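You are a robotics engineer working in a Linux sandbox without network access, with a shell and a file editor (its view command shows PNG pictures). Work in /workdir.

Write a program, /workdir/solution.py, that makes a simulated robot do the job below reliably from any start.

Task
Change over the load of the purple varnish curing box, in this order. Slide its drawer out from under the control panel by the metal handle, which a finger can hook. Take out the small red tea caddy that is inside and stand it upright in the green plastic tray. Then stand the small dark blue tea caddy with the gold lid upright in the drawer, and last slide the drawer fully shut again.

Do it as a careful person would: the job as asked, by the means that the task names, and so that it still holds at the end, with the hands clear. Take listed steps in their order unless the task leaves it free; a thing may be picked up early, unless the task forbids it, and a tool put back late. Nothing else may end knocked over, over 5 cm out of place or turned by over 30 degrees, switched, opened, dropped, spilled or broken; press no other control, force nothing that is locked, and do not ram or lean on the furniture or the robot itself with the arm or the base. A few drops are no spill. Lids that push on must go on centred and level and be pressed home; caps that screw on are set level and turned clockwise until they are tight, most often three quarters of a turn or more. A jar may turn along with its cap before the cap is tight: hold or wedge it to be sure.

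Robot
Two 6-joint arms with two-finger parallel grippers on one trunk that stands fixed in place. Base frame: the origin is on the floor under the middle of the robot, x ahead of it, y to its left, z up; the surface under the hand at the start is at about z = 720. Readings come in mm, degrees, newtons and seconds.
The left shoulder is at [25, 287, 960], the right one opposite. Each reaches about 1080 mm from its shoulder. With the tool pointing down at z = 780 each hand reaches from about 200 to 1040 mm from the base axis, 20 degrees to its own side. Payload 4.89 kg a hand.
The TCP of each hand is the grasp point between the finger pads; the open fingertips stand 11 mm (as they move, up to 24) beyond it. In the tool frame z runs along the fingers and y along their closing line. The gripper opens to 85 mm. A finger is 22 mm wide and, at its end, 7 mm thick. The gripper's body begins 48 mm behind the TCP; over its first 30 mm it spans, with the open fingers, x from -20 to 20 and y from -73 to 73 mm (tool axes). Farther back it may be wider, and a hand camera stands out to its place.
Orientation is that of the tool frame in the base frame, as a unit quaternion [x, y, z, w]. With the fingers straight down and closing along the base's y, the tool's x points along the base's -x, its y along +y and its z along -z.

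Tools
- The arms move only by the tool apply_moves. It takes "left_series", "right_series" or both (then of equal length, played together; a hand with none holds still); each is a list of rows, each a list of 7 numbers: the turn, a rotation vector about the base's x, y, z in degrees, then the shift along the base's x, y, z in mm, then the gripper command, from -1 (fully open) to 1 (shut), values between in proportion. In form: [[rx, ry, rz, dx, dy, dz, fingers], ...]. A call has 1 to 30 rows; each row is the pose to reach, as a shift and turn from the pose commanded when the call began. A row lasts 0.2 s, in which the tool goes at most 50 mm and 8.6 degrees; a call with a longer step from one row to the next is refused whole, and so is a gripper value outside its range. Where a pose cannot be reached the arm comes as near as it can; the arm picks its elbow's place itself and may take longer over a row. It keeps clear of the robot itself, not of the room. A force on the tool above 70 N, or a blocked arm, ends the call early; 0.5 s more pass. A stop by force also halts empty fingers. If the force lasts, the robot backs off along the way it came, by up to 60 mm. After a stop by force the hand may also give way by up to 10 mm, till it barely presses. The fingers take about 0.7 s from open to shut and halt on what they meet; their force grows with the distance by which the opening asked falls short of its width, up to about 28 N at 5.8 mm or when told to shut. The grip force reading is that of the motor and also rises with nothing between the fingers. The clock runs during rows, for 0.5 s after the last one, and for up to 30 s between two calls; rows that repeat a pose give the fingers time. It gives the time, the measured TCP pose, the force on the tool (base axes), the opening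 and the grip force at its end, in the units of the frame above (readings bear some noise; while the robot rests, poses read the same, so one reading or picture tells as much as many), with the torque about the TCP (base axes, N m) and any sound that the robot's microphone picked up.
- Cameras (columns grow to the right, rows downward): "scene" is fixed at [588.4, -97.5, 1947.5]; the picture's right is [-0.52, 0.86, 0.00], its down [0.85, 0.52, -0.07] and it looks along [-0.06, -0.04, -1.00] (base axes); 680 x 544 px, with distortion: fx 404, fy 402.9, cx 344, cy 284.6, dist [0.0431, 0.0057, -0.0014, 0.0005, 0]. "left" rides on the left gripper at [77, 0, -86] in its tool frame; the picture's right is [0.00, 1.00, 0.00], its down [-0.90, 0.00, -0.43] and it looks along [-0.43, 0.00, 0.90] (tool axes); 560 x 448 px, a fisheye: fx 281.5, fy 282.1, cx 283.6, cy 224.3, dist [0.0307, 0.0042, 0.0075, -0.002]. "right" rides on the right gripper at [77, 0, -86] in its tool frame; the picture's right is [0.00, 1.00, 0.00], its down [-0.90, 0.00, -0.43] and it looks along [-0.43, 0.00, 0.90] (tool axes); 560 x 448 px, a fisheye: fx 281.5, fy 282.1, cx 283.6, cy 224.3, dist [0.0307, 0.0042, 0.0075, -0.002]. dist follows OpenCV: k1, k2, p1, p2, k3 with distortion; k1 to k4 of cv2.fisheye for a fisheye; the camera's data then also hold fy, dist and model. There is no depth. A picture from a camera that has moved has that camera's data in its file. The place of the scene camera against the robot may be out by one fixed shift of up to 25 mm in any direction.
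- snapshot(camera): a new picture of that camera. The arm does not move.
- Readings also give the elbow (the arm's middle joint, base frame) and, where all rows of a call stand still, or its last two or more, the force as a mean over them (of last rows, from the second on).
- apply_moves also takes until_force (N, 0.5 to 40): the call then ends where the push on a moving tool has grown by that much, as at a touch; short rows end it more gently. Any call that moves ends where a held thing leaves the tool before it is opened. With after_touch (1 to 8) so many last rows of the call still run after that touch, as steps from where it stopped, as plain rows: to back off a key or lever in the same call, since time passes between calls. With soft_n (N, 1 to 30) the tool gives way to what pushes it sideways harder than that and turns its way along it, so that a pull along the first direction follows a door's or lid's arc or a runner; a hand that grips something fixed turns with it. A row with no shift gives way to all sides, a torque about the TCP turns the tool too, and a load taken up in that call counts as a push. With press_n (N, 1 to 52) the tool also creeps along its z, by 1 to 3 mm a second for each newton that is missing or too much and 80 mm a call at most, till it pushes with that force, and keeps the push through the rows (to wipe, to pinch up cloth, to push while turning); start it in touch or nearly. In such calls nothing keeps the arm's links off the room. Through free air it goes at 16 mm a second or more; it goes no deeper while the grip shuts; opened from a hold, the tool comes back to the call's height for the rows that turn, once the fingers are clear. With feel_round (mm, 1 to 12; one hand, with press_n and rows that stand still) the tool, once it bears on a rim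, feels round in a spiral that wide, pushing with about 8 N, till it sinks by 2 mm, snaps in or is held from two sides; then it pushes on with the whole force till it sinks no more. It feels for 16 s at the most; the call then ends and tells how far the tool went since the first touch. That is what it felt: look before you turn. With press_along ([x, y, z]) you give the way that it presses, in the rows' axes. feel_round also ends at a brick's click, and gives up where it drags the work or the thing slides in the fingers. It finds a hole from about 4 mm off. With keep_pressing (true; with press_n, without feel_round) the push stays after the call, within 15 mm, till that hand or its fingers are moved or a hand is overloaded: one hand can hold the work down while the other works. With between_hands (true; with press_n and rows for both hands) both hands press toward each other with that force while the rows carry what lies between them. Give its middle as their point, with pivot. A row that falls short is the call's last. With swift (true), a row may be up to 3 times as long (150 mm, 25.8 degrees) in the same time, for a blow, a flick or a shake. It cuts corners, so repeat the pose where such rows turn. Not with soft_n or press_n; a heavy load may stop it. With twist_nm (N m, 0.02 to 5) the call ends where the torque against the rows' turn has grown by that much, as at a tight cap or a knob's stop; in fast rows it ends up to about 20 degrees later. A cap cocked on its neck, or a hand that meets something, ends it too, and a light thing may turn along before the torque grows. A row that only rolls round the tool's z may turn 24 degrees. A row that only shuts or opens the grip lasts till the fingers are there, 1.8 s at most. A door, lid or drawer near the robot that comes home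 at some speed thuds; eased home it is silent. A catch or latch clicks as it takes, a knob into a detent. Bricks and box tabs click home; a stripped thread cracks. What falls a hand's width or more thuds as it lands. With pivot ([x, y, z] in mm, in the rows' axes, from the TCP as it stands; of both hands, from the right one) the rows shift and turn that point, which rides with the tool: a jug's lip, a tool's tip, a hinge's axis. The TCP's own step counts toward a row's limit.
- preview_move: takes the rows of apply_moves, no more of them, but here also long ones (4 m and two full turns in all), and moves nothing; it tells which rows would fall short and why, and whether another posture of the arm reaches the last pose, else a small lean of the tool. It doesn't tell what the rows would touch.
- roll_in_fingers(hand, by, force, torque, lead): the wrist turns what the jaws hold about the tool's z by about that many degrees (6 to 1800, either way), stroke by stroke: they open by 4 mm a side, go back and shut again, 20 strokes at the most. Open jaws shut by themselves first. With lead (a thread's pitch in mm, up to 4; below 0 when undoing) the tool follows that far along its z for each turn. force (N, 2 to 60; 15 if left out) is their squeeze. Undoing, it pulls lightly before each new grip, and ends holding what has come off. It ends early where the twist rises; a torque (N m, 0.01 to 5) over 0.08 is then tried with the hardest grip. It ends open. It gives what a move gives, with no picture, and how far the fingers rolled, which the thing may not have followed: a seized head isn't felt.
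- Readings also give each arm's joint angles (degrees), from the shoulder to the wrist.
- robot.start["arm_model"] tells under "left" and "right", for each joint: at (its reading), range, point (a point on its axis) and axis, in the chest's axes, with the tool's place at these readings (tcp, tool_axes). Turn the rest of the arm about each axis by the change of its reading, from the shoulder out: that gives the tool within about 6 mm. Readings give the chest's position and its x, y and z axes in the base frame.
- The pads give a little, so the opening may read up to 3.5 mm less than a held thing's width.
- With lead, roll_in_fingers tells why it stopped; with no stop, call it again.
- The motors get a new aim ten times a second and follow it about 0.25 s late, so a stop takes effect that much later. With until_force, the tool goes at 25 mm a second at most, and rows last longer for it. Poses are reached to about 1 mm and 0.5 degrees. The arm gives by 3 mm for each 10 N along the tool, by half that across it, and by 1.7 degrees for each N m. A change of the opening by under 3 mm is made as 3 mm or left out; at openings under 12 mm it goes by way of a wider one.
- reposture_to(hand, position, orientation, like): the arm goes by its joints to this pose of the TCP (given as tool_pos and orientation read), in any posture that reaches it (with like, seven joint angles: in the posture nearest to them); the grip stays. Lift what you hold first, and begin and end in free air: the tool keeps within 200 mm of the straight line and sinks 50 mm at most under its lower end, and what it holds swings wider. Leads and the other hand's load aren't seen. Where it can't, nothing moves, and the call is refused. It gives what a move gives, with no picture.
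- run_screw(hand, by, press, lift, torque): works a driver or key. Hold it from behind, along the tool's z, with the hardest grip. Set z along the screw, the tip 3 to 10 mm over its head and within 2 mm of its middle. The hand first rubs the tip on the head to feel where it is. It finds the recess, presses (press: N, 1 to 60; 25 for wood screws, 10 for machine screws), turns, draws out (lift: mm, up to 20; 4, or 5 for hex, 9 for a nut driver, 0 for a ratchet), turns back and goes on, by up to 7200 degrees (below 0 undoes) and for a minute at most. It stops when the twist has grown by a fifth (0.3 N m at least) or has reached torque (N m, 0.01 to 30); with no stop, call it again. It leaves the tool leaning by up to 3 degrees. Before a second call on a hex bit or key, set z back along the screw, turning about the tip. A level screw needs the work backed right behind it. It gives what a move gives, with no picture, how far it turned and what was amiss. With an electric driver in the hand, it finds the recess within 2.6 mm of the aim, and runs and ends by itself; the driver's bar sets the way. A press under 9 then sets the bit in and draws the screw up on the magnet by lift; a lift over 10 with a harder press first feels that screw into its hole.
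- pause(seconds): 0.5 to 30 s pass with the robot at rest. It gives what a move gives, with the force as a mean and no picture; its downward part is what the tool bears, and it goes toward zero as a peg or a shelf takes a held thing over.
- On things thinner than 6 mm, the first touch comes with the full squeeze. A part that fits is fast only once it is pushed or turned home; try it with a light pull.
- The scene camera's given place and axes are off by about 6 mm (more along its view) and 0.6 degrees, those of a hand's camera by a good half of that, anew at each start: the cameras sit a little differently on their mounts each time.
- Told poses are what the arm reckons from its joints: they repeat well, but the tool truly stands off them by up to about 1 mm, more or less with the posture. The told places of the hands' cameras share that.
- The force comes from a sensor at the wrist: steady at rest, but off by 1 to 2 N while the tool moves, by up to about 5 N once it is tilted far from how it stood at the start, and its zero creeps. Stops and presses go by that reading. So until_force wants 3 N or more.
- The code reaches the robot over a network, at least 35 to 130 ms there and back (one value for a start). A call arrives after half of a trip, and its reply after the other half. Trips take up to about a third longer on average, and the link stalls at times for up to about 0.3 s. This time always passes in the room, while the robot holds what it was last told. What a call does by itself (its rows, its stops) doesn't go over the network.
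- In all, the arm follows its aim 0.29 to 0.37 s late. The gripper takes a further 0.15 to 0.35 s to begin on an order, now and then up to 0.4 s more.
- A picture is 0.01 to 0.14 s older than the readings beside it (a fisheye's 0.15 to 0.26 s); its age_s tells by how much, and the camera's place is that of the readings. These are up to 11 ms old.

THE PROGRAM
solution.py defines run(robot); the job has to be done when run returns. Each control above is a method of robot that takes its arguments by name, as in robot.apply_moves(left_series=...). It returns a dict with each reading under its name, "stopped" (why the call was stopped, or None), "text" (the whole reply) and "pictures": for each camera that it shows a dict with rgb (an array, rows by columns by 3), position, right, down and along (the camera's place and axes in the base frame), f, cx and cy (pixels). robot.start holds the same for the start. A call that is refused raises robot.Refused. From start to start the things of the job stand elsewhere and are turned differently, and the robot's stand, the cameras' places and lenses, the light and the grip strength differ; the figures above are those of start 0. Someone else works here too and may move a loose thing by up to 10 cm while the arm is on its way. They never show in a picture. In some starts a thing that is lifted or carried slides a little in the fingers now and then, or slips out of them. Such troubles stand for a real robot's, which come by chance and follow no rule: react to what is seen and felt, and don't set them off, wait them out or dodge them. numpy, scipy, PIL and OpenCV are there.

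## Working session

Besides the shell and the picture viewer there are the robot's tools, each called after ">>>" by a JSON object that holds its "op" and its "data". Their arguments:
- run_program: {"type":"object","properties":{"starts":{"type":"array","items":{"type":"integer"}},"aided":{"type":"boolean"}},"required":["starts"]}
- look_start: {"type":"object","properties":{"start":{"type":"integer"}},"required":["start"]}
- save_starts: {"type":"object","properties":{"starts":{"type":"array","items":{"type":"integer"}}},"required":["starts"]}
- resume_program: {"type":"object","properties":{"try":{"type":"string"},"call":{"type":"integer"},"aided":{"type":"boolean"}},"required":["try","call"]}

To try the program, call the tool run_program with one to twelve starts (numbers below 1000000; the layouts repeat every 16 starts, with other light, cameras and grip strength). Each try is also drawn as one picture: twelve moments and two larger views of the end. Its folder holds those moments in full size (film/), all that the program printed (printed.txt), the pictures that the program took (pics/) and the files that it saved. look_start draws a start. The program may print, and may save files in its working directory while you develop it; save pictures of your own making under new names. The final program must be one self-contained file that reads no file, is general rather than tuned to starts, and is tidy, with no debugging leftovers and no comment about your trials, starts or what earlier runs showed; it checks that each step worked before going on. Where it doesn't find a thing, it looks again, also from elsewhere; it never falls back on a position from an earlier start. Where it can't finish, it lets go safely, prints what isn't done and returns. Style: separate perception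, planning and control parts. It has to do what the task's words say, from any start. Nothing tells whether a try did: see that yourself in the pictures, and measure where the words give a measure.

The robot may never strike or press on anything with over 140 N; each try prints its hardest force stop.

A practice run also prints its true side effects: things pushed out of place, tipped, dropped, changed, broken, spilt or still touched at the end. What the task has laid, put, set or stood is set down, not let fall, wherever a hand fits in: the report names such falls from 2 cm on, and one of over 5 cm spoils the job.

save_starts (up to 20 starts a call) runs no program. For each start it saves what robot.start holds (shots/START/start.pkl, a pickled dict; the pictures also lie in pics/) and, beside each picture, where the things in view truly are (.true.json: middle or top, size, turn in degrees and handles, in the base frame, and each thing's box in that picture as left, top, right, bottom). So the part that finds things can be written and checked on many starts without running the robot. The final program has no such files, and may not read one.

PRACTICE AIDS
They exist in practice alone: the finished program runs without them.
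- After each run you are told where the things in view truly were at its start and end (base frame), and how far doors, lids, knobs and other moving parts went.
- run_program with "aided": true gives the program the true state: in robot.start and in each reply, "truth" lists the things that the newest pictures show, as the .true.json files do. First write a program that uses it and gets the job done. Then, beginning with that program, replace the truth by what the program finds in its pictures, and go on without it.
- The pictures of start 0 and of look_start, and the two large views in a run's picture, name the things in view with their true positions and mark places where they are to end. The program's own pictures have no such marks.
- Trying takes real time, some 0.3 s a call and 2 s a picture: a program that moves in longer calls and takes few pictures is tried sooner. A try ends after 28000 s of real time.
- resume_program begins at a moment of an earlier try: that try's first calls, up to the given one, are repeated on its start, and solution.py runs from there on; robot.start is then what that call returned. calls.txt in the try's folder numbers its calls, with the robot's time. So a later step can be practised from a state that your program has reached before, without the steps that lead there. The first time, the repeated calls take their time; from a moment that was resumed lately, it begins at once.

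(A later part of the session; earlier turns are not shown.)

```bash
cd /workdir && cat src/3_*.py
```

```text
# ======================================================================================
# Planning
# ======================================================================================

HOVER_Z = TABLE_Z + 180.0
PARKING = {"left": np.array([380.0, 560, 1050, 0, 0, 0]),
           "right": np.array([380.0, -560, 1050, 0, 0, 0])}
YAWS = np.arange(-240.0, 241.0, 7.5)
PITCHES = np.arange(-63.0, 46.0, 4.5)
OPENING_COSTS = {80.0: 0.0, 66.0: 1.5, 57.0: 4.5}
GRIP_DEPTH = 13.0       # a held caddy's middle lies this far beyond the TCP
RISE = 45.0             # lifts the fingertips from a grip to just over the caddy
BAR_DEPTH = 5.0         # and the held handle bar this far
BAR_OPENING = 30.0
LEAST_ROOM, AMPLE_ROOM = 0.0, 25.0
EASY_REACH = 530.0      # this far from an arm's foot its hand can tip to any side
DRAG_LENGTH = 40.0
DRAG_COST = 24.0        # a caddy that is harder to take than this is first drawn into the open


class Chain:
    """The joints of one arm; it works on many postures at once."""

    def __init__(self, start, side):
        model, chest = start["arm_model"][side], np.array(start["chest axes"])
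        moving = np.linalg.norm(model["axis"], axis=1) > 0.5
        self.points = start["chest position"] + np.array(model["point"])[moving] @ chest
        self.axes = unit(np.array(model["axis"])[moving] @ chest)
        self.home = np.array(model["at"])[moving]
        self.home_pose = pose_of(start[f"{side}_tool_pos"], start[f"{side}_orientation"])
        low, high = np.array(model["range"])[moving].T
        margins = np.array([10, 10, 13, 10, 10, 6])
        self.low, self.high = low + margins, high - margins
        self.low[4], self.high[4] = 20.0, 160.0     # the wrist never passes through straight

    def forward(self, joints):
        """The TCP, the tool's axes, and a point and the direction of each joint's axis."""
        turn, shift = np.tile(np.eye(3), (len(joints), 1, 1)), np.zeros((len(joints), 3))
        points, axes = [], []
        for point, axis, angles in zip(self.points, self.axes, (joints - self.home).T):
            points.append(turn @ point + shift)
            axes.append(turn @ axis)
            turn = turn @ Rotation.from_rotvec(np.outer(angles, axis), degrees=True).as_matrix()
            shift = points[-1] - turn @ point
        return (turn @ self.home_pose[:3] + shift, turn @ orientation(self.home_pose),
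                np.stack(points, axis=1), np.stack(axes, axis=1))

    def solve(self, poses):
        """Which poses the arm reaches in its present kind of posture, and for each
        points along its forearm and wrist. A pose's yaw counts its full turns."""
        out, home = poses[:, :2] - self.points[0, :2], self.home_pose[:3] - self.points[0]
        swing = wrap(np.degrees(np.arctan2(out[:, 1], out[:, 0])) - bearing(home))
        joints = np.tile(self.home, (len(poses), 1))
        joints[:, 0] += swing * self.axes[0, 2]
        joints[:, 5] += (poses[:, 3] - self.home_pose[3] - swing) * self.axes[5, 2]
        goals = orientation(poses)
        for _ in range(20):
            joints[:, :5] = joints[:, :5].clip(self.low[:5], self.high[:5])
            tcp, tool, points, axes = self.forward(joints)
            twist = Rotation.from_matrix(goals @ tool.transpose(0, 2, 1)).as_rotvec()
            error = np.c_[poses[:, :3] - tcp, 300 * twist]
            effect = np.concatenate([np.cross(axes, tcp[:, None] - points), 300 * axes], axis=2)
            step = np.linalg.solve(effect @ effect.transpose(0, 2, 1) + 100 * np.eye(6),
                                   effect @ error[:, :, None])[:, :, 0]
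            joints += np.degrees(step).clip(-20, 20)
        wrist = tcp - 242 * tool[:, :, 2]
        reached = ((np.linalg.norm(error, axis=1) < 1.0)
                   & (joints[:, 5] > self.low[5]) & (joints[:, 5] < self.high[5])
                   & (np.linalg.norm((wrist - self.points[0])[:, :2], axis=1) > 240))
        nodes = [(points[:, 2] + points[:, 3]) / 2, points[:, 3], points[:, 4], wrist]
        links = [np.linspace(a + 25 * unit(a - b), b + 25 * unit(b - a), 6, axis=1)
                 for a, b in zip(nodes, nodes[1:])]
        return reached, np.concatenate(links, axis=1)


def distance_to(obstacles, points):
    """For each set of points (sets, points, 3) the least distance to any obstacle,
    negative inside one. Beyond 100 mm it is not told apart."""
    least = np.full(len(points), 100.0)
    middles = points.mean(axis=1)
    spread = np.linalg.norm(points - middles[:, None], axis=2).max(initial=0.0)

    def signed(frame, block, where):
        local = frame.to_local(where)
        excess = np.maximum(block[0] - local, local - block[1])
        outside = np.maximum(excess, 0.0)
        length = np.sqrt(np.einsum("...i,...i", outside, outside))
        depth = np.maximum(np.maximum(excess[..., 0], excess[..., 1]), excess[..., 2])
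        return length + np.minimum(depth, 0.0)

    for frame, block in obstacles:
        near = signed(frame, block, middles) - spread < least
        least[near] = np.minimum(least[near], signed(frame, block, points[near]).min(axis=1))
    return least


def raised(poses):
    return shifted(poses, RISE * UP)


def room_cost(room):
    cost = (np.maximum(0.0, AMPLE_ROOM - room) / 7) ** 2 + np.maximum(0.0, 6 - room)
    return np.where(room > LEAST_ROOM, cost, np.inf)


def tilt_cost(pitch):
    return (pitch / 25) ** 2


def posed(points, poses):
    """Points given in the tool frame, in the base frame at each of some poses."""
    return poses[:, None, :3] + points @ orientation(poses).transpose(0, 2, 1)


def camera_places(poses):
    return poses[:, :3] + orientation(poses) @ CAMERA_PLACE


def grips(centre, yaws, pitches):
    """Poses that hold a caddy with its middle at a point."""
    poses = np.array([(*centre, yaw, 0.0, pitch) for yaw in yaws for pitch in pitches])
    poses[:, :3] -= GRIP_DEPTH * orientation(poses)[:, :, 2]
    return poses


def bar_grip(drawer, hold):
    """The pose that pinches the handle bar; hold is (yaw against the box, lean)."""
    bar = drawer.to_base((0, 0, BAR_HEIGHT))
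    return backed(np.r_[bar, drawer.yaw + hold[0], hold[1], 0.0], BAR_DEPTH)


def bar_look(drawer, hold):
    """A pose from which the bar is seen against the drawer's front."""
    return np.r_[drawer.to_base((-130, 0, BAR_HEIGHT + 80)), bar_grip(drawer, hold)[3:]]


@dataclass(frozen=True)
class Carry:
    """A caddy's way through the air. The goal is the name of a bin, or "table" on a detour; the
    height is that of the caddy's middle over the floor there."""
    side: str
    pick: np.ndarray
    opening: float
    goal: str
    height: float
    place: np.ndarray
    release: float


@dataclass(frozen=True)
class Drag:
    """A pull on a caddy's top with the shut fingertips, which leaves it on its floor."""
    side: str
    pick: np.ndarray
    shift: np.ndarray
    opening: float = SHUT


class Planner:
    """Chooses among poses by reach, by room round the hand and by a few preferences."""

    def __init__(self, start, bench):
        self.chains = {side: Chain(start, side) for side in PARKING}
        self.bench = bench

    def hover(self, poses):
        """Poses high over grips, drawn back from the controls on the box's face."""
        poses = np.array(poses, float)
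        middles = poses[..., :3] + GRIP_DEPTH * orientation(poses)[..., 2]
        depth, aside, _ = self.bench.box.to_local(middles).T
        back = np.clip(depth + 70 - BOX_FACE, 0, 45) * (np.abs(aside) < BOX_BODY[1][1])
        poses[..., :3] -= np.multiply.outer(back, heading(self.bench.box.yaw))
        poses[..., 2] = HOVER_Z
        return poses

    def room(self, side, poses, hand, without=None, at=None):
        """The distance of hand and arm from the obstacles; -inf for poses out of reach."""
        reached, links = self.chains[side].solve(poses)
        obstacles = self.bench.obstacles(without, at)
        over_table = links[reached, :, 2].min(axis=1) - TABLE_Z - 30
        room = np.full(len(poses), -np.inf)
        room[reached] = np.minimum(
            distance_to(obstacles, posed(hand, poses[reached])),
            np.minimum(distance_to(obstacles, links[reached]), over_table) - LINK_RADIUS)
        return room

    def sight_costs(self, poses, target, without):
        """A cost for obstacles near the camera's line of sight to a point."""
        line = np.linspace(camera_places(poses), np.tile(target, (len(poses), 1)), 30, axis=1)
        room = distance_to(self.bench.obstacles(without, target), line[:, :-3])
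        return (np.maximum(0.0, 30 - room) / 15) ** 2 + 10 * (room < 5)

    def lane_room(self, side, poses, hand, colour, at):
        """The least room on the way from hovering down to each pose."""
        room = self.room(side, poses, hand, colour, at)
        room[~self.chains[side].solve(self.hover(poses))[0]] = -np.inf
        obstacles = self.bench.obstacles(colour, at)
        for lane in np.linspace(raised(poses), self.hover(poses), 3):
            clear = room > LEAST_ROOM
            room[clear] = np.minimum(room[clear], distance_to(obstacles, posed(hand, lane[clear])))
        return room

    def grip_costs(self, side, poses, foot, colour):
        """The cost of each grip on a caddy with its foot at a point, and the opening
        that goes with it."""
        shut = np.vstack(finger_parts(2 * CADDY_RADIUS))
        usable = np.ones(len(poses), bool)
        costs, openings = np.full(len(poses), np.inf), np.zeros(len(poses))
        for opening, price in OPENING_COSTS.items():
            hand = np.vstack([hand_points(opening), shut])
            usable[usable] = posed(hand, poses[usable])[:, :, 2].min(axis=1) > foot[2] + 3
            room = np.full(len(poses), -np.inf)
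            if usable.any():
                room[usable] = self.lane_room(side, poses[usable], hand, colour, foot)
            cost = price + tilt_cost(poses[:, 5]) + room_cost(room)
            openings[cost < costs] = opening
            costs = np.minimum(costs, cost)
            usable &= (room > -15) & (room < AMPLE_ROOM)
        return costs, openings

    @staticmethod
    def travel_costs(now, poses):
        return (np.linalg.norm(poses[:, :2] - now[:2], axis=1) / 800
                + np.abs(poses[:, 3:] - now[3:]).sum(axis=1) / 120)

    def handle_hold(self):
        """The arm and the hold with the most room over the drawer's whole travel."""
        def merit(choice):
            side, hold = choice
            rooms = []
            for extension in (0.0, DRAWER_TRAVEL):
                planner = copy(self)
                planner.bench = replace(self.bench, extension=extension)
                grip = bar_grip(planner.bench.drawer, hold)
                look = bar_look(planner.bench.drawer, hold)
                rooms += [*planner.room(side, np.array([backed(grip, 15), backed(grip, 60)]),
                                        hand_points(BAR_OPENING), "handle"),
                          *planner.room(side, look[None], hand_points(FULL_GAP))]
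                if not self.chains[side].solve(shifted(grip, (10, 0, 0))[None])[0][0]:
                    return -np.inf
            return min(12.0, *rooms)

        choices = [(side, (-90.0 * sense, lean * sense))
                   for lean in (45, 40, 35) for side in self.chains for sense in (1, -1)]
        best = max(choices, key=merit)
        if merit(best) < 0:
            raise Unfinished("neither arm has room to work the drawer's handle")
        return best

    def looks(self, target, now, distance):
        """Up to two (side, pose) that see a point aslant, from different directions."""
        poses = np.array([(0, 0, 0, yaw, 0, pitch) for yaw in YAWS[::4] for pitch in (5, 20, 35)])
        rays = np.array([np.sin(0.55) * heading(yaw) - np.cos(0.55) * UP for yaw in poses[:, 3]])
        poses[:, :3] = target - distance * rays - camera_places(poses)
        ranked = []
        for side in self.chains:
            room = self.room(side, poses, hand_points(FULL_GAP))
            costs = (self.sight_costs(poses, target + 20 * UP, "caddies")
                     + self.travel_costs(now[side], poses) + np.abs(poses[:, 5] - 20) / 15)
            ranked += [(costs[i], side, poses[i]) for i in np.flatnonzero(room > AMPLE_ROOM)]
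        ranked.sort(key=lambda look: look[0])
        others = [look for look in ranked if abs(wrap(look[2][3] - ranked[0][2][3])) > 80]
        return [(side, pose) for _, side, pose in ranked[:1] + others[:1]]

    def picks(self, colour, now, shunned):
        """(cost, side, pose, opening) of all ways to take a caddy, the cheapest first."""
        caddy = self.bench.caddies[colour]
        yaws = YAWS + self.bench.box.yaw
        if caddy.lying:
            yaws = bearing(caddy.axis) + np.arange(-360, 361, 90)
        poses = grips(caddy.centre, yaws, PITCHES)
        extra = self.sight_costs(self.hover(poses), caddy.centre + caddy.half_height * UP, colour)
        for yaw in shunned:
            extra += 8 * (np.abs(wrap(2 * (poses[:, 3] - yaw))) < 60)
        found = []
        for side in self.chains:
            costs, openings = self.grip_costs(side, poses, caddy.foot, colour)
            costs += self.travel_costs(now[side], poses) + extra
            found += [(costs[i], side, poses[i], openings[i]) for i in np.flatnonzero(costs < np.inf)]
        return sorted(found, key=lambda pick: pick[0])

    def placing(self, colour, side, start, pitch, goal, height, budget=np.inf):
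        """(cost, pose, opening) of the best way to set a caddy down; inf if there is none."""
        if goal == "table":
            spots = np.reshape(self.bench.bare_spots, (-1, 3))
            round_about = np.vstack([cylinder(50 * UP, UP, radius, [0]) for radius in (80, 200)])
            room = distance_to(self.bench.obstacles(colour), spots[:, None] + round_about)
            reach = np.linalg.norm((spots - self.chains[side].points[0])[:, :2], axis=1)
            off_aim = ((reach - EASY_REACH) / 40) ** 2 + np.maximum(0.0, 50 - room) / 10
        else:
            compartment = self.bench.bins()[goal]
            spots = compartment.spots(CADDY_RADIUS + 22, 5)
            off_aim = (np.linalg.norm(spots - compartment.middle, axis=1) / 50) ** 2
        best = (np.inf, None, None)
        for i in np.argsort(off_aim):
            body = cylinder(spots[i] + height * UP, UP, CADDY_RADIUS + 6, [0])
            if off_aim[i] + tilt_cost(pitch) > min(best[0], budget):
                break
            if distance_to(self.bench.obstacles(colour, spots[i]), body[None])[0] < 10:
                continue
            poses = grips(spots[i] + height * UP, YAWS + self.bench.box.yaw, [pitch])
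            costs, openings = self.grip_costs(side, poses, spots[i], colour)
            costs += np.abs(poses[:, 3] - start[3]) / 120 + off_aim[i]
            if costs.min() < best[0]:
                best = (costs.min(), poses[np.argmin(costs)], openings[np.argmin(costs)])
        return best

    def carry(self, colour, goal, picks):
        """The carry that stands a caddy in its goal, or else one that brings that nearer.
        Pitching the hand by a right angle on the way turns the caddy by as much."""
        caddy = self.bench.caddies[colour]

        def righting(pose):
            along = round(heading(pose[3]) @ caddy.axis)
            return [90 * along] if along or caddy.upright else []

        if caddy.upright or caddy.lying:
            stages = [(goal, CADDY_HEIGHT / 2, righting), ("table", CADDY_HEIGHT / 2, righting)]
        else:
            stages = [("table", CADDY_RADIUS, lambda pose: [90, -90])]
        stages.append(("table", caddy.half_height, lambda pose: [0]))
        for stage, height, turns in stages:
            best, least, known = None, np.inf, {}
            for cost, side, pick, opening in picks:
                for pitch in pick[5] + np.array(turns(pick)):
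                    if cost >= least or not PITCHES[0] <= pitch <= PITCHES[-1]:
                        continue
                    if (side, pitch) not in known:
                        known[side, pitch] = self.placing(colour, side, pick, pitch, stage, height,
                                                          least - cost)
                    more, place, release = known[side, pitch]
                    if cost + more < least:
                        best = Carry(side, pick, opening, stage, height, place, release)
                        least = cost + more
            if best is not None:
                return best
        return None

    def openness(self, colour, start, ends):
        """The mean room round each of some places to which a caddy may be drawn."""
        rings = ends[:, None] + cylinder(np.zeros(3), UP, 45, [0], 12)
        columns = np.linspace(rings, rings + 130 * UP, 6, axis=2).reshape(-1, 6, 3)
        room = distance_to(self.bench.obstacles(colour, start), columns)
        return np.minimum(room, 40).reshape(len(ends), -1).mean(axis=1)

    def drag_along(self, colour, way, now):
        """The best drag of a caddy in one direction, or None."""
        caddy = self.bench.caddies[colour]
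        touch = caddy.centre + caddy.half_height * UP - (10 if caddy.lying else 5) * way
        poses = grips(touch, YAWS[::2] + self.bench.box.yaw, PITCHES[np.abs(PITCHES) <= 45])
        for pose, tool in zip(poses, orientation(poses)):
            lowest_edge = (-FINGER_HALF_WIDTH * np.sign(tool[2, 0]), 0, fingertip_reach(SHUT))
            pose[:3] = touch - tool @ lowest_edge
        best, least = None, np.inf
        for side in self.chains:
            room = np.minimum(*(self.lane_room(side, end, hand_points(SHUT), colour, caddy.foot)
                                for end in (poses, shifted(poses, DRAG_LENGTH * way))))
            costs = (room_cost(room) + tilt_cost(poses[:, 5]) + self.travel_costs(now[side], poses)
                     + self.sight_costs(self.hover(poses), touch, colour))
            if costs.min() < least:
                best, least = Drag(side, poses[np.argmin(costs)], DRAG_LENGTH * way), costs.min()
        return best

    def drag(self, colour, now):
        """The drag that takes a caddy farthest into the open, or None."""
        caddy = self.bench.caddies[colour]
        ways = np.array([heading(self.bench.box.yaw + yaw) for yaw in range(0, 360, 30)])
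        shifts = DRAG_LENGTH * ways
        if caddy.lying:     # it rolls half as far as the fingertips go
            shifts = (shifts + np.outer(shifts @ caddy.axis, caddy.axis)) / 2
        gains = (self.openness(colour, caddy.foot, caddy.centre + shifts)
                 - self.openness(colour, caddy.foot, caddy.centre[None]))
        drags = (self.drag_along(colour, ways[i], now) for i in np.argsort(-gains) if gains[i] > 1)
        return next(filter(None, drags), None)

    def move(self, colour, goal, now, shunned):
        """The next carry or drag on a caddy's way to its goal."""
        picks = self.picks(colour, now, shunned)
        move = (self.carry(colour, goal, [pick for pick in picks if pick[0] < DRAG_COST])
                or self.drag(colour, now) or self.carry(colour, goal, picks))
        if move is None:
            raise Setback(f"there is no clear way to take the {colour} caddy")
        return move

    def route(self, side, start, goal, gap, load=None):
        """Poses to pass on the way to a goal; straight if that is clear."""
        hand = hand_points(round(gap))
        if load is not None:
            hand = np.vstack([hand, cylinder(GRIP_DEPTH * UP, UP, 28, (-28, 0, 28), 8)])
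        routes = [[goal]]
        for shift in ((-80, 0, 0), (0, 0, 110), (-80, 0, 110), (-170, 0, 0), (-170, 0, 110)):
            middle = shifted((start + goal) / 2, shift)
            routes += [[middle, goal], [shifted(start, shift), shifted(goal, shift), goal],
                       [np.r_[middle[:3], start[3:]], np.r_[middle[:3], goal[3:]], goal]]
        hub = np.array([560.0, PARKING[side][1] / 2, 1020.0])
        routes.append([np.r_[hub, start[3:]], np.r_[hub, goal[3:]], goal])
        ends = self.room(side, np.array([start, goal]), hand, load)
        enough = min([20.0, *(ends[ends > -5] - 2)])
        rooms = []
        for route in routes:
            legs = [np.linspace(a, b, 25)[1:] for a, b in zip([start] + route, route)]
            rooms.append(self.room(side, np.vstack(legs), hand, load).min())
            if rooms[-1] >= enough:
                return route
        if max(rooms) < 0:
            raise Setback(f"there is no clear way for the {side} arm")
        return routes[np.argmax(rooms)]
```

```bash
cd /workdir && cat src/4_*.py src/5_*.py
```

```text
# ======================================================================================
# Control
# ======================================================================================

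FREE_STEP, LOADED_STEP, TURN_STEP = 45.0, 30.0, 8.0     # at most, in one row
GIVE = 0.17     # about how far the arm gives for each newton


class Arm:
    """One arm with its gripper and its camera."""

    def __init__(self, robot, side):
        self.robot, self.side = robot, side
        self.pose = np.zeros(6)
        self._read(robot.start)
        self.asked_gap = min(self.gap, FULL_GAP)
        self.camera_offset = camera_offset(robot.start["pictures"][side], self.pose, self.gap)

    def _read(self, reply):
        pose = pose_of(reply[f"{self.side}_tool_pos"], reply[f"{self.side}_orientation"])
        pose[3] = self.pose[3] + wrap(pose[3] - self.pose[3])
        self.pose = pose
        self.gap = reply[f"{self.side}_finger_gap"]
        self.force = np.array(reply[f"{self.side}_contact_force"])
        self.leaning = "leant on" in reply["text"]

    def _play(self, turns, shifts, **options):
        """Runs rows and tells why they were stopped, if they were."""
        fingers = np.full(len(shifts), 1 - 2 * self.asked_gap / FULL_GAP)
        rows = np.c_[turns, shifts, fingers].tolist()
        reply = self.robot.apply_moves(**{f"{self.side}_series": rows}, **options)
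        self._read(reply)
        return reply["stopped"]

    @property
    def holds_bar(self):
        return self.asked_gap == SHUT and abs(self.gap - 2 * BAR_RADIUS) < 5

    @property
    def holds_caddy(self):
        return self.asked_gap == SHUT and CADDY_HEIGHT - 8 < self.gap < 2 * CADDY_RADIUS + 8

    def look(self):
        picture = self.robot.snapshot(camera=self.side)["pictures"][self.side]
        return View(picture, self.pose, self.gap, self.camera_offset)

    def set_gap(self, gap):
        self.asked_gap = gap
        self._play(np.zeros((3, 3)), np.zeros((3, 3)))

    def move(self, goal):
        """Goes straight to a pose through free air, easing in and out."""
        start, way = self.pose, goal - self.pose
        step = LOADED_STEP if self.asked_gap == SHUT else FREE_STEP
        rows = np.pi / 2 * max(np.linalg.norm(way[:3]) / step, np.abs(way[3:]).sum() / TURN_STEP)
        calls = int(rows // 24) + 1
        eased = (1 - np.cos(np.linspace(0, np.pi, int(rows / calls) + 4)[1:])) / 2
        for call in range(calls):
            poses = start + np.outer((call + eased) / calls, way)
            turns = Rotation.from_matrix(orientation(poses) @ orientation(self.pose).T)
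            stopped = self._play(turns.as_rotvec(degrees=True), poses[:, :3] - self.pose[:3])
            if stopped:
                raise Setback(f"the {self.side} arm was {stopped}")
        if np.abs(goal - self.pose).max() > 8:
            raise Setback(f"the {self.side} arm did not reach its aim")

    def shift(self, shift, step, **options):
        """Shifts the tool at an even pace; tells why it was stopped, if it was."""
        count = int(np.linalg.norm(shift) // step) + 1
        for rows in np.array_split(np.arange(count), -(-count // 30)):
            shifts = np.outer(np.arange(1, len(rows) + 1) / count, shift)
            stopped = self._play(np.zeros_like(shifts), shifts, **options)
            if stopped:
                return stopped
        return None

    def feel_to(self, point, step=5.0, force=6.0):
        """Goes toward a point till it touches something; tells whether it stopped early."""
        return self.shift(point - self.pose[:3], step, until_force=force) is not None

    def drag(self, shift):
        """Presses lightly down on what is under the fingertips and draws it along."""
        shifts = np.vstack([np.zeros((5, 3)), np.linspace(0 * shift, shift, 20)])
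        self._play(np.zeros_like(shifts), shifts, press_n=5.0, press_along=[0, 0, -1])

    def slide(self, direction, length, rest_force, press):
        """Slides what the fingers hold along its runners to their end, which is about
        length away, and presses it there. Sideways it gives way to the runners. Yields
        the distance gone after each stretch."""
        start, gone, friction = self.pose[:3], 0.0, 0.0
        for _ in range(30):
            load = self.force - rest_force
            resistance, left = -load @ direction, length - gone
            if resistance > 50 or (left < 3 and resistance > friction + press):
                self.shift(0.8 * GIVE * load, 2.0)
                return
            if left > 4:
                friction = resistance
            stretch = np.clip(left - 5, 2.5, 35 if gone else 15)
            sideways = GIVE * (load + resistance * direction)
            self.shift(stretch * direction + sideways, 6.0 if stretch > 10 else 2.0)
            if not self.holds_bar:
                raise Setback("the handle slipped from the fingers")
            gone = (self.pose[:3] - start) @ direction
            yield gone


# ======================================================================================
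# The job
# ======================================================================================

ATTEMPTS = 10
SEARCH_POINTS = [np.array([x, y, TABLE_Z]) for y in (-400, 0, -700, 400) for x in (800, 450)]


class Job:
    """The steps of the job. Each one looks, acts and checks the outcome."""

    def __init__(self, robot):
        self.robot = robot
        self.bench = Bench()
        self.planner = Planner(robot.start, self.bench)
        self.arms = {side: Arm(robot, side) for side in PARKING}
        self.handle_arm = self.handle_hold = None
        self.shunned = []       # yaws at which the hand has met something

    # ---- getting about

    def poses(self):
        return {side: arm.pose for side, arm in self.arms.items()}

    def follow_route(self, arm, goal, load=None):
        gap = arm.gap if load else arm.asked_gap
        for pose in self.planner.route(arm.side, arm.pose, goal, gap, load):
            arm.move(pose)

    def park(self, but=None):
        for arm in self.arms.values():
            if arm is not but and np.abs(arm.pose - PARKING[arm.side]).max() > 10:
                self.follow_route(arm, PARKING[arm.side])

    def travel(self, arm, goal, gap, load=None):
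        """Takes an arm to a pose, with the other one out of the way. The fingers close
        to the gap on the way, but open to it only on arrival."""
        self.park(but=arm)
        arm.asked_gap = min(arm.asked_gap, gap)
        self.follow_route(arm, goal, load)
        if arm.asked_gap < gap:
            arm.set_gap(gap)

    def rise(self, arm):
        """Leaves a grip, or the way down to one, by the planned lane."""
        if arm.pose[2] < self.bench.floor_under(arm.pose[:3]) + RISE + CADDY_RADIUS:
            arm.move(raised(arm.pose))
        if arm.pose[2] < HOVER_Z - 5:
            arm.move(self.planner.hover(arm.pose))

    # ---- finding things

    def scene(self):
        self.park()
        return View(self.robot.snapshot(camera="scene")["pictures"]["scene"])

    def views_of(self, point, distance=300.0):
        """A hand camera's view of a point, and then one from another side."""
        for side, pose in self.planner.looks(point, self.poses(), distance):
            try:
                self.travel(self.arms[side], pose, FULL_GAP)
            except Setback as setback:
                print(f"Leaving out one view: {setback}.")
                continue
            yield self.arms[side].look()

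    def views(self, likely=None):
        """Ever more views: of the likely place, the scene, the bins and all the table."""
        if likely is not None:
            yield from self.views_of(likely)
        yield self.scene()
        for compartment in self.bench.bins().values():
            yield from self.views_of(compartment.middle)
        for point in SEARCH_POINTS:
            yield from self.views_of(point, 440.0)

    def survey(self):
        bench = self.bench
        for view in self.views():
            bench.bare_spots += find_bare_spots(view)
            bench.box = bench.box or find_box(view)
            tray, seen = find_tray(view) or (None, 0.0)
            if bench.tray is None and seen > 0.75:
                bench.tray = tray
            if bench.box and bench.tray:
                break
        else:
            raise Unfinished(f"the {'tray' if bench.box else 'box'} was not found")
        side, self.handle_hold = self.planner.handle_hold()
        self.handle_arm = self.arms[side]
        bench.box = self.sight_bar()

    def sight_bar(self):
        """Where the drawer is, seen by its bar from close before it."""
        arm, drawer = self.handle_arm, self.bench.drawer
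        for aside in ((0, 0, 0), (0, 0, 0), (-50, 0, 0), (-30, 50, 25), (-30, -50, 25)):
            self.travel(arm, shifted(bar_look(drawer, self.handle_hold), aside), FULL_GAP)
            found = find_bar(arm.look(), drawer)
            if found is not None:
                if np.linalg.norm(found.origin - drawer.origin) < 15:
                    return found
                drawer = found
        raise Unfinished("the drawer's handle was not found")

    def sightings(self, view, colour, near=None):
        """What may be this caddy in a view; the other one is left out."""
        others = [caddy.centre for name, caddy in self.bench.caddies.items() if name != colour]
        found = [caddy for caddy in find_caddies(view, colour, self.bench)
                 if caddy.colour_seen or all(apart(caddy.centre, other) > 35 for other in others)]
        if near is not None:
            found.sort(key=lambda caddy: apart(caddy.centre, near) / 1000 - caddy.fit)
        return found

    def sight_caddy(self, view, colour, near):
        """The caddy as a close view shows it about a point, or None."""
        for caddy in self.sightings(view, colour, near):
            if caddy.fit > GOOD_FIT and apart(caddy.centre, near) < (170 if caddy.colour_seen else 60):
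                return caddy
        return None

    def find_caddy(self, colour, likely=None):
        """Searches till a close view has shown the caddy's shape, and some view its
        colour. Gives that close view."""
        self.bench.caddies.pop(colour, None)
        ruled_out = []
        for view in self.views(likely):
            for guess in self.sightings(view, colour, likely)[:2]:
                coloured = guess.colour_seen and guess.fit > GOOD_FIT
                if not coloured and any(apart(guess.centre, point) < 40 for point in ruled_out):
                    continue
                close = [view] if np.linalg.norm(view.position - guess.centre) < 380 else []
                for closer in itertools.chain(close, self.views_of(guess.centre)):
                    caddy = self.sight_caddy(closer, colour, guess.centre)
                    if caddy is not None and (caddy.colour_seen or coloured):
                        self.bench.caddies[colour] = caddy
                        return closer
                ruled_out.append(guess.centre)
        raise Unfinished(f"the {colour} caddy was not found")

    def resight_caddy(self, arm, colour):
        """Looks at the caddy again and tells how far it now is from where it was seen.
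        A view in which its place is hidden changes nothing."""
        last, view = self.bench.caddies[colour], arm.look()
        caddy = self.sight_caddy(view, colour, last.centre)
        if caddy is None and shows_gone(view, last, colour, self.bench):
            raise Setback(f"the {colour} caddy is no longer where it was")
        self.bench.caddies[colour] = caddy or last
        return self.bench.caddies[colour].centre - last.centre

    def resight_tray(self, view):
        """Tells whether a view shows that the tray has been moved, and notes its place."""
        tray, _ = find_tray(view, self.bench.tray) or (None, 0.0)
        if tray is None or not moved(self.bench.tray, tray):
            return False
        self.bench.tray = tray
        return True

    # ---- the drawer

    def note_extension(self):
        self.bench.extension = -self.bench.box.to_local(self.sight_bar().origin)[0]

    def slide_drawer(self, extension, press):
        """Pinches the handle and slides the drawer to one end of its travel."""
        arm, bench = self.handle_arm, self.bench
        grip, before = bar_grip(bench.drawer, self.handle_hold), bench.extension
        arm.asked_gap = BAR_OPENING
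        arm.move(backed(grip, 60))
        rest_force = arm.force
        try:
            arm.feel_to(grip[:3], force=8.0)
            if np.linalg.norm(arm.pose[:3] - grip[:3]) > 10:
                raise Setback("a finger met something before the handle")
            arm.set_gap(SHUT)
            if not arm.holds_bar:
                raise Setback("the fingers missed the handle")
            start, sense = arm.pose[:3], 1.0 if extension > 0 else -1.0
            for gone in arm.slide(-sense * heading(bench.box.yaw), sense * (extension - before),
                                  rest_force, press):
                bench.extension = before + sense * gone
            if apart(start, arm.pose) > DRAWER_TRAVEL / 2:
                bench.box = Frame(bench.box.origin, bearing(sense * (start - arm.pose[:3])))
        finally:
            arm.set_gap(BAR_OPENING)
            arm.move(backed(arm.pose, 60))
            arm.move(bar_look(bench.drawer, self.handle_hold))

    def work_drawer(self, extension, tolerance, press):
        """Slides the drawer till a look at its handle shows it where it is wanted."""
        for _ in range(ATTEMPTS // 2):
            try:
                self.slide_drawer(extension, press)
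            except Setback as setback:
                print(f"Setback: {setback}.")
            self.note_extension()
            if abs(self.bench.extension - extension) < tolerance:
                return
            press += 10
        raise Unfinished(f"the drawer stands {self.bench.extension:.0f} mm out")

    def open_drawer(self):
        self.work_drawer(DRAWER_TRAVEL, 15.0, press=5.0)

    def shut_drawer(self):
        self.note_extension()
        self.work_drawer(0.0, 2.5, press=15.0)

    # ---- the caddies

    def line_up(self, colour, goal):
        """Plans the next move and hovers over the caddy till it is seen to stay put."""
        move = self.planner.move(colour, goal, self.poses(), self.shunned)
        for _ in range(ATTEMPTS):
            arm = self.arms[move.side]
            self.travel(arm, self.planner.hover(move.pick), move.opening)
            self.resight_caddy(arm, colour)
            move = self.planner.move(colour, goal, self.poses(), self.shunned)
            hover = self.planner.hover(move.pick)
            if move.side == arm.side and np.abs(hover - arm.pose).max() < 16:
                self.travel(arm, hover, move.opening)
                return move
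        raise Setback(f"the {colour} caddy keeps moving")

    def descend(self, arm, pose, colour, slack=5.0):
        """Feels its way down to a pose by the caddy."""
        arm.feel_to(pose[:3])
        if arm.leaning or arm.pose[2] > pose[2] + slack:
            self.shunned.append(pose[3])
            raise Setback(f"the arm met something over the {colour} caddy")

    def check_hold(self, arm, colour):
        """Notes that the caddy has come along with the hand, and checks that it is held."""
        held = backed(arm.pose, -GRIP_DEPTH)[:3]
        below = np.r_[held[:2], self.bench.floor_under(held) + CADDY_HEIGHT / 2]
        self.bench.caddies[colour] = Caddy(below, UP)
        if not arm.holds_caddy:
            raise Setback(f"the {colour} caddy slipped from the fingers")

    def drag(self, arm, move, colour):
        self.descend(arm, raised(move.pick), colour)
        self.descend(arm, shifted(move.pick, 3 * UP), colour)
        arm.drag(move.shift)

    def pick_up(self, arm, move, colour):
        self.descend(arm, raised(move.pick), colour)
        shift = self.resight_caddy(arm, colour)
        if np.linalg.norm(shift) > 7:
            raise Setback(f"the {colour} caddy has been moved")
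        arm.move(shifted(raised(move.pick), shift))
        self.descend(arm, shifted(move.pick, shift), colour, slack=12.0)
        arm.set_gap(SHUT)
        if not arm.holds_caddy:
            arm.set_gap(move.opening)
            raise Setback(f"the fingers missed the {colour} caddy")
        self.rise(arm)
        self.check_hold(arm, colour)

    def lower(self, arm, place, colour):
        """Lowers the held caddy till something bears it; tells whether that is the floor."""
        touched = (arm.feel_to(raised(place)[:3], force=5.0)
                   or arm.feel_to(place[:3] + 15 * UP, step=4.0, force=5.0)
                   or arm.feel_to(place[:3] - 12 * UP, step=2.0, force=5.0))
        self.check_hold(arm, colour)
        return touched and arm.pose[2] < place[2] + 30

    def deliver(self, arm, move, colour):
        """Sets the held caddy down at its goal, following the tray if that is moved."""
        place, release = move.place, move.release
        for _ in range(ATTEMPTS // 2):
            self.travel(arm, self.planner.hover(place), SHUT, colour)
            self.check_hold(arm, colour)
            if move.goal == "tray" and self.resight_tray(arm.look()):
                _, place, release = self.planner.placing(colour, arm.side, arm.pose, place[5],
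                                                         move.goal, move.height)
                if place is None:
                    break
            elif self.lower(arm, place, colour):
                arm.set_gap(release)
                return
            else:
                self.rise(arm)
        raise Setback(f"the {colour} caddy found no clear place in the {move.goal}")

    def put_back(self, arm, move, colour):
        self.rise(arm)
        self.travel(arm, self.planner.hover(move.pick), SHUT, colour)
        self.lower(arm, move.pick, colour)
        arm.set_gap(move.opening)

    def advance(self, colour, goal):
        """Makes one move with a caddy and leaves the hand empty and clear. Tells whether
        that move has set it down in its goal."""
        move = self.line_up(colour, goal)
        arm = self.arms[move.side]
        try:
            if isinstance(move, Drag):
                self.drag(arm, move, colour)
                return False
            self.pick_up(arm, move, colour)
            self.deliver(arm, move, colour)
            return move.goal == goal
        finally:
            if arm.holds_caddy:
                self.put_back(arm, move, colour)
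            self.rise(arm)

    def let_go(self):
        """Lowers whatever a hand still holds till something bears it, and leaves it there."""
        for arm in self.arms.values():
            if arm.holds_caddy:
                arm.feel_to(np.r_[arm.pose[:2], TABLE_Z], force=5.0)
                arm.set_gap(arm.gap + 10)
                self.rise(arm)

    def stand_caddy(self, colour, goal, likely=None):
        """Moves a caddy, and finds it anew after each move, till it is seen upright in
        its goal. Only a caddy that was set down there counts, not one that fell in."""
        self.shunned = []
        self.find_caddy(colour, likely)
        for _ in range(ATTEMPTS):
            try:
                set_down = self.advance(colour, goal)
            except Setback as setback:
                print(f"Setback: {setback}.")
                set_down = False
                self.let_go()
            view = self.find_caddy(colour, self.bench.caddies[colour].centre)
            if set_down and goal == "tray":
                self.resight_tray(view)
            caddy, compartment = self.bench.caddies[colour], self.bench.bins()[goal]
            if set_down and caddy.upright and compartment.covers(caddy.centre, CADDY_RADIUS - 8):
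                return
        raise Unfinished(f"the {colour} caddy could not be stood in the {goal}")

    def unload(self):
        self.stand_caddy("red", "tray", self.bench.bins()["drawer"].middle)

    def load(self):
        self.stand_caddy("blue", "drawer")


def run(robot):
    job = Job(robot)
    steps = [("finding the box and the tray", job.survey),
             ("opening the drawer", job.open_drawer),
             ("standing the red caddy in the tray", job.unload),
             ("standing the blue caddy in the drawer", job.load),
             ("shutting the drawer", job.shut_drawer)]
    try:
        while steps:
            steps[0][1]()
            print(f"Done: {steps.pop(0)[0]}.")
    except (Setback, Unfinished, robot.Refused) as trouble:
        print(f"Stopped: {trouble}. Not done: {'; '.join(name for name, _ in steps)}.")
    try:
        job.let_go()
        job.park()
    except (Setback, robot.Refused) as trouble:
        print(f"The arms stay where they are: {trouble}.")
```

```bash
cd /workdir && cat dev/mk.sh dev/wrap.py dev/scen.py dev/mks.py dev/t12.py dev/lg.sh; ls; ls dev
```

```text
#!/bin/bash
cd /workdir
if [ "$1" = final ]; then cat src/*.py > solution.py; else cat src/*.py dev/wrap.py > solution.py; fi
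python3 -c "import ast;ast.parse(open('solution.py').read())" && wc -l solution.py

# ---------------- dev wrapper
import pickle, time, traceback
np.set_printoptions(precision=1, suppress=True, linewidth=220)
_run = run
import builtins
def print(*a, **k):
    with open('log.txt', 'a') as f: builtins.print(*a, file=f, **k)
    if str(a[0]).startswith(('Setback', 'Stopped', 'Leaving', 'The arms', 'Traceback', 'Done: shut')): builtins.print(*a, **k)
class Spy:
    def __init__(s, robot):
        s.r = robot; s.start = robot.start; s.Refused = robot.Refused; s.n = 0; s.last = dict(robot.start); s.t0 = time.time()
    def apply_moves(s, **k):
        r = s.r.apply_moves(**k); s.n += 1; s.last.update(r)
        side = 'left' if 'left_series' in k else 'right'; rows = k[side + '_series']
        print('  #%d t%.1f %s n%d %s uf%s ->' % (s.n, r['clock'], side[0], len(rows), np.array(rows[-1]), k.get('until_force', '')),
              pose_of(r[side + '_tool_pos'], r[side + '_orientation']), 'F', r[side + '_contact_force'], 'gap', r[side + '_finger_gap'],
              (r['stopped'] or '')[:150], [l for l in r['text'].split('\n') if l and not l.startswith(('left_','right_','chest','clock','left joints','right joints','stopped'))])
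        if 'leant' in r['text']: print('Leaving? LEANT', s.n, [l for l in r['text'].split('\n') if 'leant' in l])
        return r
    def snapshot(s, camera):
        r = s.r.snapshot(camera=camera); s.n += 1
        d = {k: v for k, v in s.last.items() if k != 'pictures'}; d.update(r)
        pickle.dump(d, open('v%03d_%s.pkl' % (s.n, camera), 'wb'))
        print('  #%d snap %s' % (s.n, camera), [(t['centre'], t['tilt']) for t in r.get('truth', []) if t['name'] == 'small tea caddy'],
              [(t['top'], t['yaw']) for t in r.get('truth', []) if t['name'] == 'pass tray'], [(t.get('handles'), t['now']) for t in r.get('truth', []) if t['name'] == 'varnish curing box drawer'])
        return r
def _log(name, show):
    f = globals()[name]
    def g(*a, **k):
        out = f(*a, **k); print('   ', name, show(out)); return out
    globals()[name] = g
_log('find_box', lambda b: b); _log('find_bar', lambda b: b); _log('find_tray', lambda b: b); _log('camera_offset', lambda b: b)
_log('find_caddies', lambda cs: [(c.centre, c.axis, round(float(c.fit), 2), int(c.colour_seen)) for c in cs])
_move = Planner.move
def _mv(self, *a):
    m = _move(self, *a); print('    PLAN', m, 'room', self.lane_room(m.side, m.pick[None], hand_points(m.opening), a[0], self.bench.caddies[a[0]].foot)); return m
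Planner.move = _mv
def run(robot):
    spy = Spy(robot)
    try: _run(spy)
    except Exception: traceback.print_exc(); print(traceback.format_exc())
    print('real time %.0f s' % (time.time() - spy.t0))

# ---------------- dev scenarios
SCEN = SCEN_TABLE
def _scenario(robot):
    key = tuple(robot.start['left_tool_pos'])
    names = SCEN.get(key, '').split()
    print('SCENARIO', names)
    if 'drag' in names:
        seen = set(); mv = Planner.move
        def move(self, colour, goal, now, shunned):
            if colour in seen: return mv(self, colour, goal, now, shunned)
            m = self.drag(colour, now); print('    FORCED', m); return m
        Planner.move = move
        dg = Job.drag
        def drag(self, arm, m, colour):
            seen.add(colour); dg(self, arm, m, colour)
        Job.drag = drag
    for name in names:
        if name.startswith('drop'):
            _, col, pitch, dx, dy = name.split(':')
            def make(col=col, pitch=float(pitch), dx=float(dx), dy=float(dy)):
                done = []; lw = Job.lower
                def lower(self, arm, place, colour):
                    if colour == col and not done:
                        done.append(1); p = arm.pose.copy(); p[0] += dx; p[1] += dy; p[5] += pitch
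                        arm.move(p); arm.set_gap(70.); arm.set_gap(SHUT); raise Setback('fake drop')
                    return lw(self, arm, place, colour)
                Job.lower = lower
            make()
        if name.startswith('flip'):
            col = name.split(':')[1]; count = []; fc = globals()['find_caddies']; dl = Job.deliver
            def find(view, colour, bench):
                out = fc(view, colour, bench)
                return [replace(c, axis=-c.axis) for c in out] if colour == col and len(count) < 2 else out
            def deliver(self, arm, m, colour):
                dl(self, arm, m, colour)
                if colour == col: count.append(1)
            globals()['find_caddies'] = find; Job.deliver = deliver
_run2 = run
def run(robot):
    _scenario(robot); _run2(robot)
import sys,pickle,subprocess
subprocess.run(['/workdir/dev/mk.sh'])
T={}
for a in sys.argv[1:]:
    i,n=a.split('=')
    T[tuple(pickle.load(open(f'/workdir/shots/{i}/start.pkl','rb'))['left_tool_pos'])]=n.replace(',',' ')
open('/workdir/solution.py','a').write(open('/workdir/dev/scen.py').read().replace('SCEN_TABLE',repr(T)))
print(T)
exec(open('/workdir/dev/tl.py').read().rsplit("if __name__",1)[0])
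fs={}
for f in sorted(glob.glob('/workdir/runs/0*/v00[2-5]_scene.pkl')): fs[int(f.split('start')[1].split('/')[0])]=f
def top(v,img,z=733):
    xs,ys=np.meshgrid(np.arange(1000,200,-2.5),np.arange(450,-500,-2.5),indexing='ij')
    u=v.project(np.c_[xs.ravel(),ys.ravel(),np.full(xs.size,z)]).reshape(*xs.shape,2).astype(np.float32)
    return cv2.remap(img,u[...,0],u[...,1],cv2.INTER_LINEAR)
if __name__=='__main__':
  ts=[]
  for i,f in sorted(fs.items()):
    r=pickle.load(open(f,'rb')); v=mkview(r,'scene'); rgb=r['pictures']['scene']['rgb']
    o=rgb.copy(); m=~v.masks['bare']; o[m]=o[m]//2+np.array([127,0,0],np.uint8)
    t=top(v,o); cv2.putText(t,str(i),(3,20),0,.7,(0,0,255),2); ts.append(t)
  sheet(ts,4)
#!/bin/bash
# usage: lg.sh run from-pattern lines [moves]
f=/workdir/runs/$1/log.txt
if [ -z "$4" ]; then grep -v "^  #[0-9]* t" $f; else cat $f; fi | sed -n "/$2/,\$p" | head -$3 | sed -E 's/array\(//g; s/np.float64//g; s/\]\)/]/g; s/ +/ /g; s/\[\(\[[0-9. ,-]*724.0\].*//; s/ uf / /; s/the force on the tool changed.*/TOUCH/' | cut -c1-${W:-210}
dev
pics
runs
shots
solution.py
src
src_v1
start0
box.png
cam.py
col.py
e1.py
e2.py
e3.py
kin.py
lg.sh
lib.py
mk.sh
mks.py
scen.py
scenes0.png
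scenes1.png
scenes2.png
scenes3.png
t10.py
t11.py
t12.py
t14.py
t3.py
t4.py
t5.py
t6.py
t7.py
t8.py
t9.py
tb.py
tb2.py
tb3.py
tb4.py
tc.py
te.py
tf.py
tl.py
tl2.py
tp.py
tplan.py
tv.py
v.png
v2.png
wrap.py
```

```bash
cd /workdir && ls runs | tail -15; for s in 5 6 4 15; do echo == $s; d=$(ls -d runs/010*start$s | head -1); grep -n -B3 -A8 "left the tool" $d/log.txt | cut -c1-330 | head -40; done
```

```text
008_start11
008_start14
008_start2
008_start3
008_start7
009_start11
010_start10
010_start12
010_start13
010_start15
010_start4
010_start5
010_start6
010_start8
010_start9
== 5
51-  #36 t78.7 l n3 [ 0.   0.4 -0.1 -1.3 -0.2 -0.4 -0.9] uf -> [955.2  37.1 825.3   0.1  -0.3  35.7] F [0.5, 0.3, 0.9] gap 80.0  []
52-  #37 t81.3 l n9 [  0.    0.    0.    0.6   0.2 -44.8  -0.9] uf6.0 -> [956.1  37.3 780.4   0.1  -0.3  35.7] F [1.0, 0.1, 1.0] gap 80.0  []
53-  #38 t83.9 l n3 [0. 0. 0. 0. 0. 0. 1.] uf -> [956.   37.3 780.4   0.1  -0.3  35.7] F [0.6, 0.4, 0.7] gap 48.0  []
54:  #39 t85.5 l n5 [ 0.  0.  0.  0.  0. 45.  1.] uf -> [956.   37.5 825.1   0.1  -0.3  35.7] F [1.1, -0.3, 0.7] gap 36.4 stopped in row 5 (left hand): the held thing left the tool; the commanded pose is now the measured one []
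55-  #40 t87.7 l n7 [  0.    0.    0.  -45.   -0.   74.9   1. ] uf -> [910.7  37.5 899.5   0.1  -0.3  35.7] F [0.6, 0.5, 0.4] gap 0.0  []
56-  #41 t89.1 l n3 [ 0.3 -0.3 -0.1  1.2 -0.2  0.5  1. ] uf -> [911.9  37.7 900.5   0.1  -0.3  35.7] F [0.3, 0.2, 0.6] gap 0.0  []
57-  #42 t93.5 l n18 [  0.    0.    0.   45.   -0.4 -75.    1. ] uf5.0 -> [957.3  37.  825.7   0.2  -0.1  36.3] F [0.8, 0.0, 0.9] gap 0.0  []
58-  #43 t95.3 l n8 [  0.    0.    0.   -0.4   0.3 -30.2   1. ] uf5.0 -> [957.2  36.9 813.8   0.2  -0.1  36.4] F [0.8, 0.3, 1.9] gap 0.0 stopped in row 6 (left hand): the force on the tool changed by as much as was asked; the commanded pose now lies on the row's line, as far along as th []
59-Setback: the red caddy slipped from the fingers.
60-Leaving out one view: there is no clear way for the left arm.
61-Stopped: there is no clear way for the left arm. Not done: standing the red caddy in the tray; standing the blue caddy in the drawer; shutting the drawer.
62-The arms stay where they are: there is no clear way for the left arm.
== 6
53-  #38 t79.9 l n3 [0. 0. 0. 0. 0. 0. 1.] uf -> [925.6 -20.3 781.6 -29.6   0.1  22.3] F [-0.4, 0.4, 0.7] gap 47.6  []
54-  #39 t81.6 l n5 [ 0.  0.  0.  0.  0. 45.  1.] uf -> [925.8 -20.1 826.3 -29.8  -0.   22.3] F [-0.5, 0.2, 0.2] gap 47.6  []
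55-  #40 t83.5 l n6 [  0.    0.    0.  -15.   -0.   73.7   1. ] uf -> [910.7 -20.3 900.3 -29.8  -0.   22.3] F [-0.2, 0.2, -0.8] gap 47.6  []
56:  #41 t87.4 l n17 [  -0.    -0.1  -18.8 -257.3   59.9  109.9    1. ] uf -> [ 656.    39.4 1009.   -48.6   -0.1   22.5] F [0.3, -0.1, -0.1] gap 30.4 stopped in row 17 (left hand): the held thing left the tool; the commanded pose is now the measured one ['heard: thud']
57-  #42 t91.5 l n17 [   0.1    0.    18.7  254.7  -59.7 -109.     1. ] uf -> [910.2 -19.7 900.5 -30.2  -0.1  22.5] F [-0.7, 0.4, 0.6] gap 0.0  []
58-  #43 t95.4 l n16 [  0.    0.    0.   16.1  -0.6 -73.5   1. ] uf5.0 -> [926.8 -20.2 826.  -30.2  -0.1  22.5] F [-0.4, -0.1, 0.4] gap 0.0  []
59-  #44 t97.7 l n8 [  0.    0.    0.   -0.5  -0.1 -29.    1. ] uf5.0 -> [926.  -20.9 797.9 -30.2  -0.1  22.5] F [0.1, 0.0, 0.5] gap 0.0  []
60-  #45 t100.9 l n14 [  0.    0.    0.    0.3   0.6 -27.9   1. ] uf5.0 -> [926.1 -20.6 778.2 -30.2  -0.1  22.5] F [-0.3, -0.3, 1.3] gap 0.0 stopped in row 13 (left hand): the force on the tool changed by as much as was asked; the commanded pose now lies on the row's line, as far along as t []
61-Setback: the red caddy slipped from the fingers.
62-Leaving out one view: there is no clear way for the left arm.
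63-Leaving out one view: there is no clear way for the left arm.
64-Stopped: there is no clear way for the left arm. Not done: standing the red caddy in the tray; standing the blue caddy in the drawer; shutting the drawer.
== 4
88-  #63 t149.1 r n5 [ 0.  0.  0.  0.  0. 45.  1.] uf -> [ 521.5 -374.9  796.1    0.4    0.2    8.7] F [1.0, 0.3, -0.7] gap 47.9  []
89-  #64 t151.4 r n8 [  0.    0.    0.    0.    0.  103.9   1. ] uf -> [ 521.3 -374.5  900.3    0.4    0.1    8.8] F [1.2, -0.3, -1.0] gap 47.9  []
90-  #65 t155.4 r n16 [ -0.   -0.1  -0.2 182.  189.   -0.1   1. ] uf -> [ 703.4 -185.2  899.6    0.4    0.1    8.9] F [1.3, 0.1, 0.3] gap 47.9  []
91:  #66 t158.1 r n16 [ -0.1  -0.1  -0.4 182.  188.7   0.4   1. ] uf -> [825.6 -59.3 900.6  -0.2   0.2   9.1] F [1.4, -0.3, -0.4] gap 23.1 stopped in row 10 (right hand): the held thing left the tool; the commanded pose is now the measured one ['heard: thud']
92:Setback: the right arm was stopped in row 10 (right hand): the held thing left the tool; the commanded pose is now the measured one.
93-  #67 t161.9 r n15 [  -0.1   -5.5    0.1 -178.7 -157.6   19.3    1. ] uf -> [ 646.7 -217.   919.8   -0.1    0.2   14.2] F [2.1, 0.4, 0.1] gap 0.0  []
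94-  #68 t165.7 r n15 [  -0.2   -5.7    0.1 -178.4 -157.5   19.5    1. ] uf -> [ 468.2 -374.3  939.    -0.    -0.1   19.9] F [2.0, 0.3, -0.1] gap 0.0  []
95-  #69 t167.8 r n3 [ 0.  0.  0.  0.  0.  0. -1.] uf -> [ 468.3 -374.3  938.9   -0.    -0.1   19.9] F [1.8, 0.4, 0.3] gap 84.7  []
96-  #70 snap right [([367.0, 93.0, 742.0], 0), ([779.0, -97.0, 738.0], 0)] [([345.0, 91.0, 724.0], 81.0)] [([[789.0, 50.0, 788.0]], 200.0)]
97-    find_caddies []
98-  #71 t173.2 r n20 [  0.   -0.1 -90.   55.   54.9   0.4  -1. ] uf -> [ 523.3 -319.6  939.5  -89.8    0.1   20.2] F [-0.9, 0.0, -0.3] gap 84.7  []
99-  #72 snap right [([367.0, 93.0, 742.0], 0), ([779.0, -97.0, 738.0], 0)] [([345.0, 91.0, 724.0], 81.0)] [([[789.0, 50.0, 788.0]], 200.0)]
100-    find_caddies []
== 15
87-  #62 t137.8 r n3 [0. 0. 0. 0. 0. 0. 1.] uf -> [ 605.8 -365.3  751.4   -0.4    0.2    4.4] F [0.1, 0.3, 0.4] gap 48.0  []
88-  #63 t139.5 r n5 [ 0.  0.  0.  0.  0. 45.  1.] uf -> [ 605.3 -365.1  796.2   -0.4    0.2    4.4] F [0.4, 0.1, -0.6] gap 48.0  []
89-  #64 t141.8 r n8 [  0.    0.    0.    0.    0.  103.8   1. ] uf -> [ 605.5 -365.   900.1   -0.4    0.2    4.4] F [0.3, 0.5, -0.9] gap 48.0  []
90:  #65 t145.3 r n26 [ -0.2  -0.1   0.4 254.9 366.8  -0.1   1. ] uf -> [ 746.2 -164.2  900.     0.     0.1    4.4] F [0.1, -0.3, 0.0] gap 16.0 stopped in row 14 (right hand): the held thing left the tool; the commanded pose is now the measured one ['heard: thud']
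91:Setback: the right arm was stopped in row 14 (right hand): the held thing left the tool; the commanded pose is now the measured one.
92-  #66 t149.5 r n17 [  -0.1  -15.6   -0.  -194.7 -200.8   39.3    1. ] uf -> [ 550.9 -365.   939.2    0.1   -0.    20. ] F [1.2, 0.6, -0.5] gap 0.0  []
93-  #67 t151.8 r n3 [ 0.  0.  0.  0.  0.  0. -1.] uf -> [ 550.9 -364.9  939.1    0.1   -0.    20. ] F [0.7, 0.9, -0.6] gap 85.2  []
94-  #68 snap right [([382.0, 46.0, 742.0], 0), ([708.0, -190.0, 738.0], 0)] [([392.0, 43.0, 724.0], -151.0)] [([[739.0, 0.0, 788.0]], 200.0)]
95-    find_caddies [(array([ 709.1, -188.6,  738. ]), array([0., 0., 1.]), 0.75, 1)]
96-  #69 t155.2 r n10 [  0.    0.   -0.1 103.2 176.3   0.2  -1. ] uf -> [ 654.3 -188.9  939.6    0.1   -0.1   20. ] F [0.4, 0.1, -0.3] gap 85.2  []
97-  #70 snap right [([382.0, 46.0, 742.0], 0), ([708.0, -190.0, 738.0], 0)] [([392.0, 43.0, 724.0], -151.0)] [([[739.0, 0.0, 788.0]], 200.0)]
98-    find_caddies [(array([ 708.9, -190.1,  738. ]), array([0., 0., 1.]), 0.85, 1)]
99-    PLAN Carry(side='right', pick=array([ 707.9, -190. ,  751. ,   -7.6,    0. ,    4.5]), opening=np.float64(80.0), goal='drawer', height=18.0, place=array([860.4,   1.9, 783. ,  -7.6,   0. ,   4.5]), release=np.float64(80.0)) room [24.6]
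```

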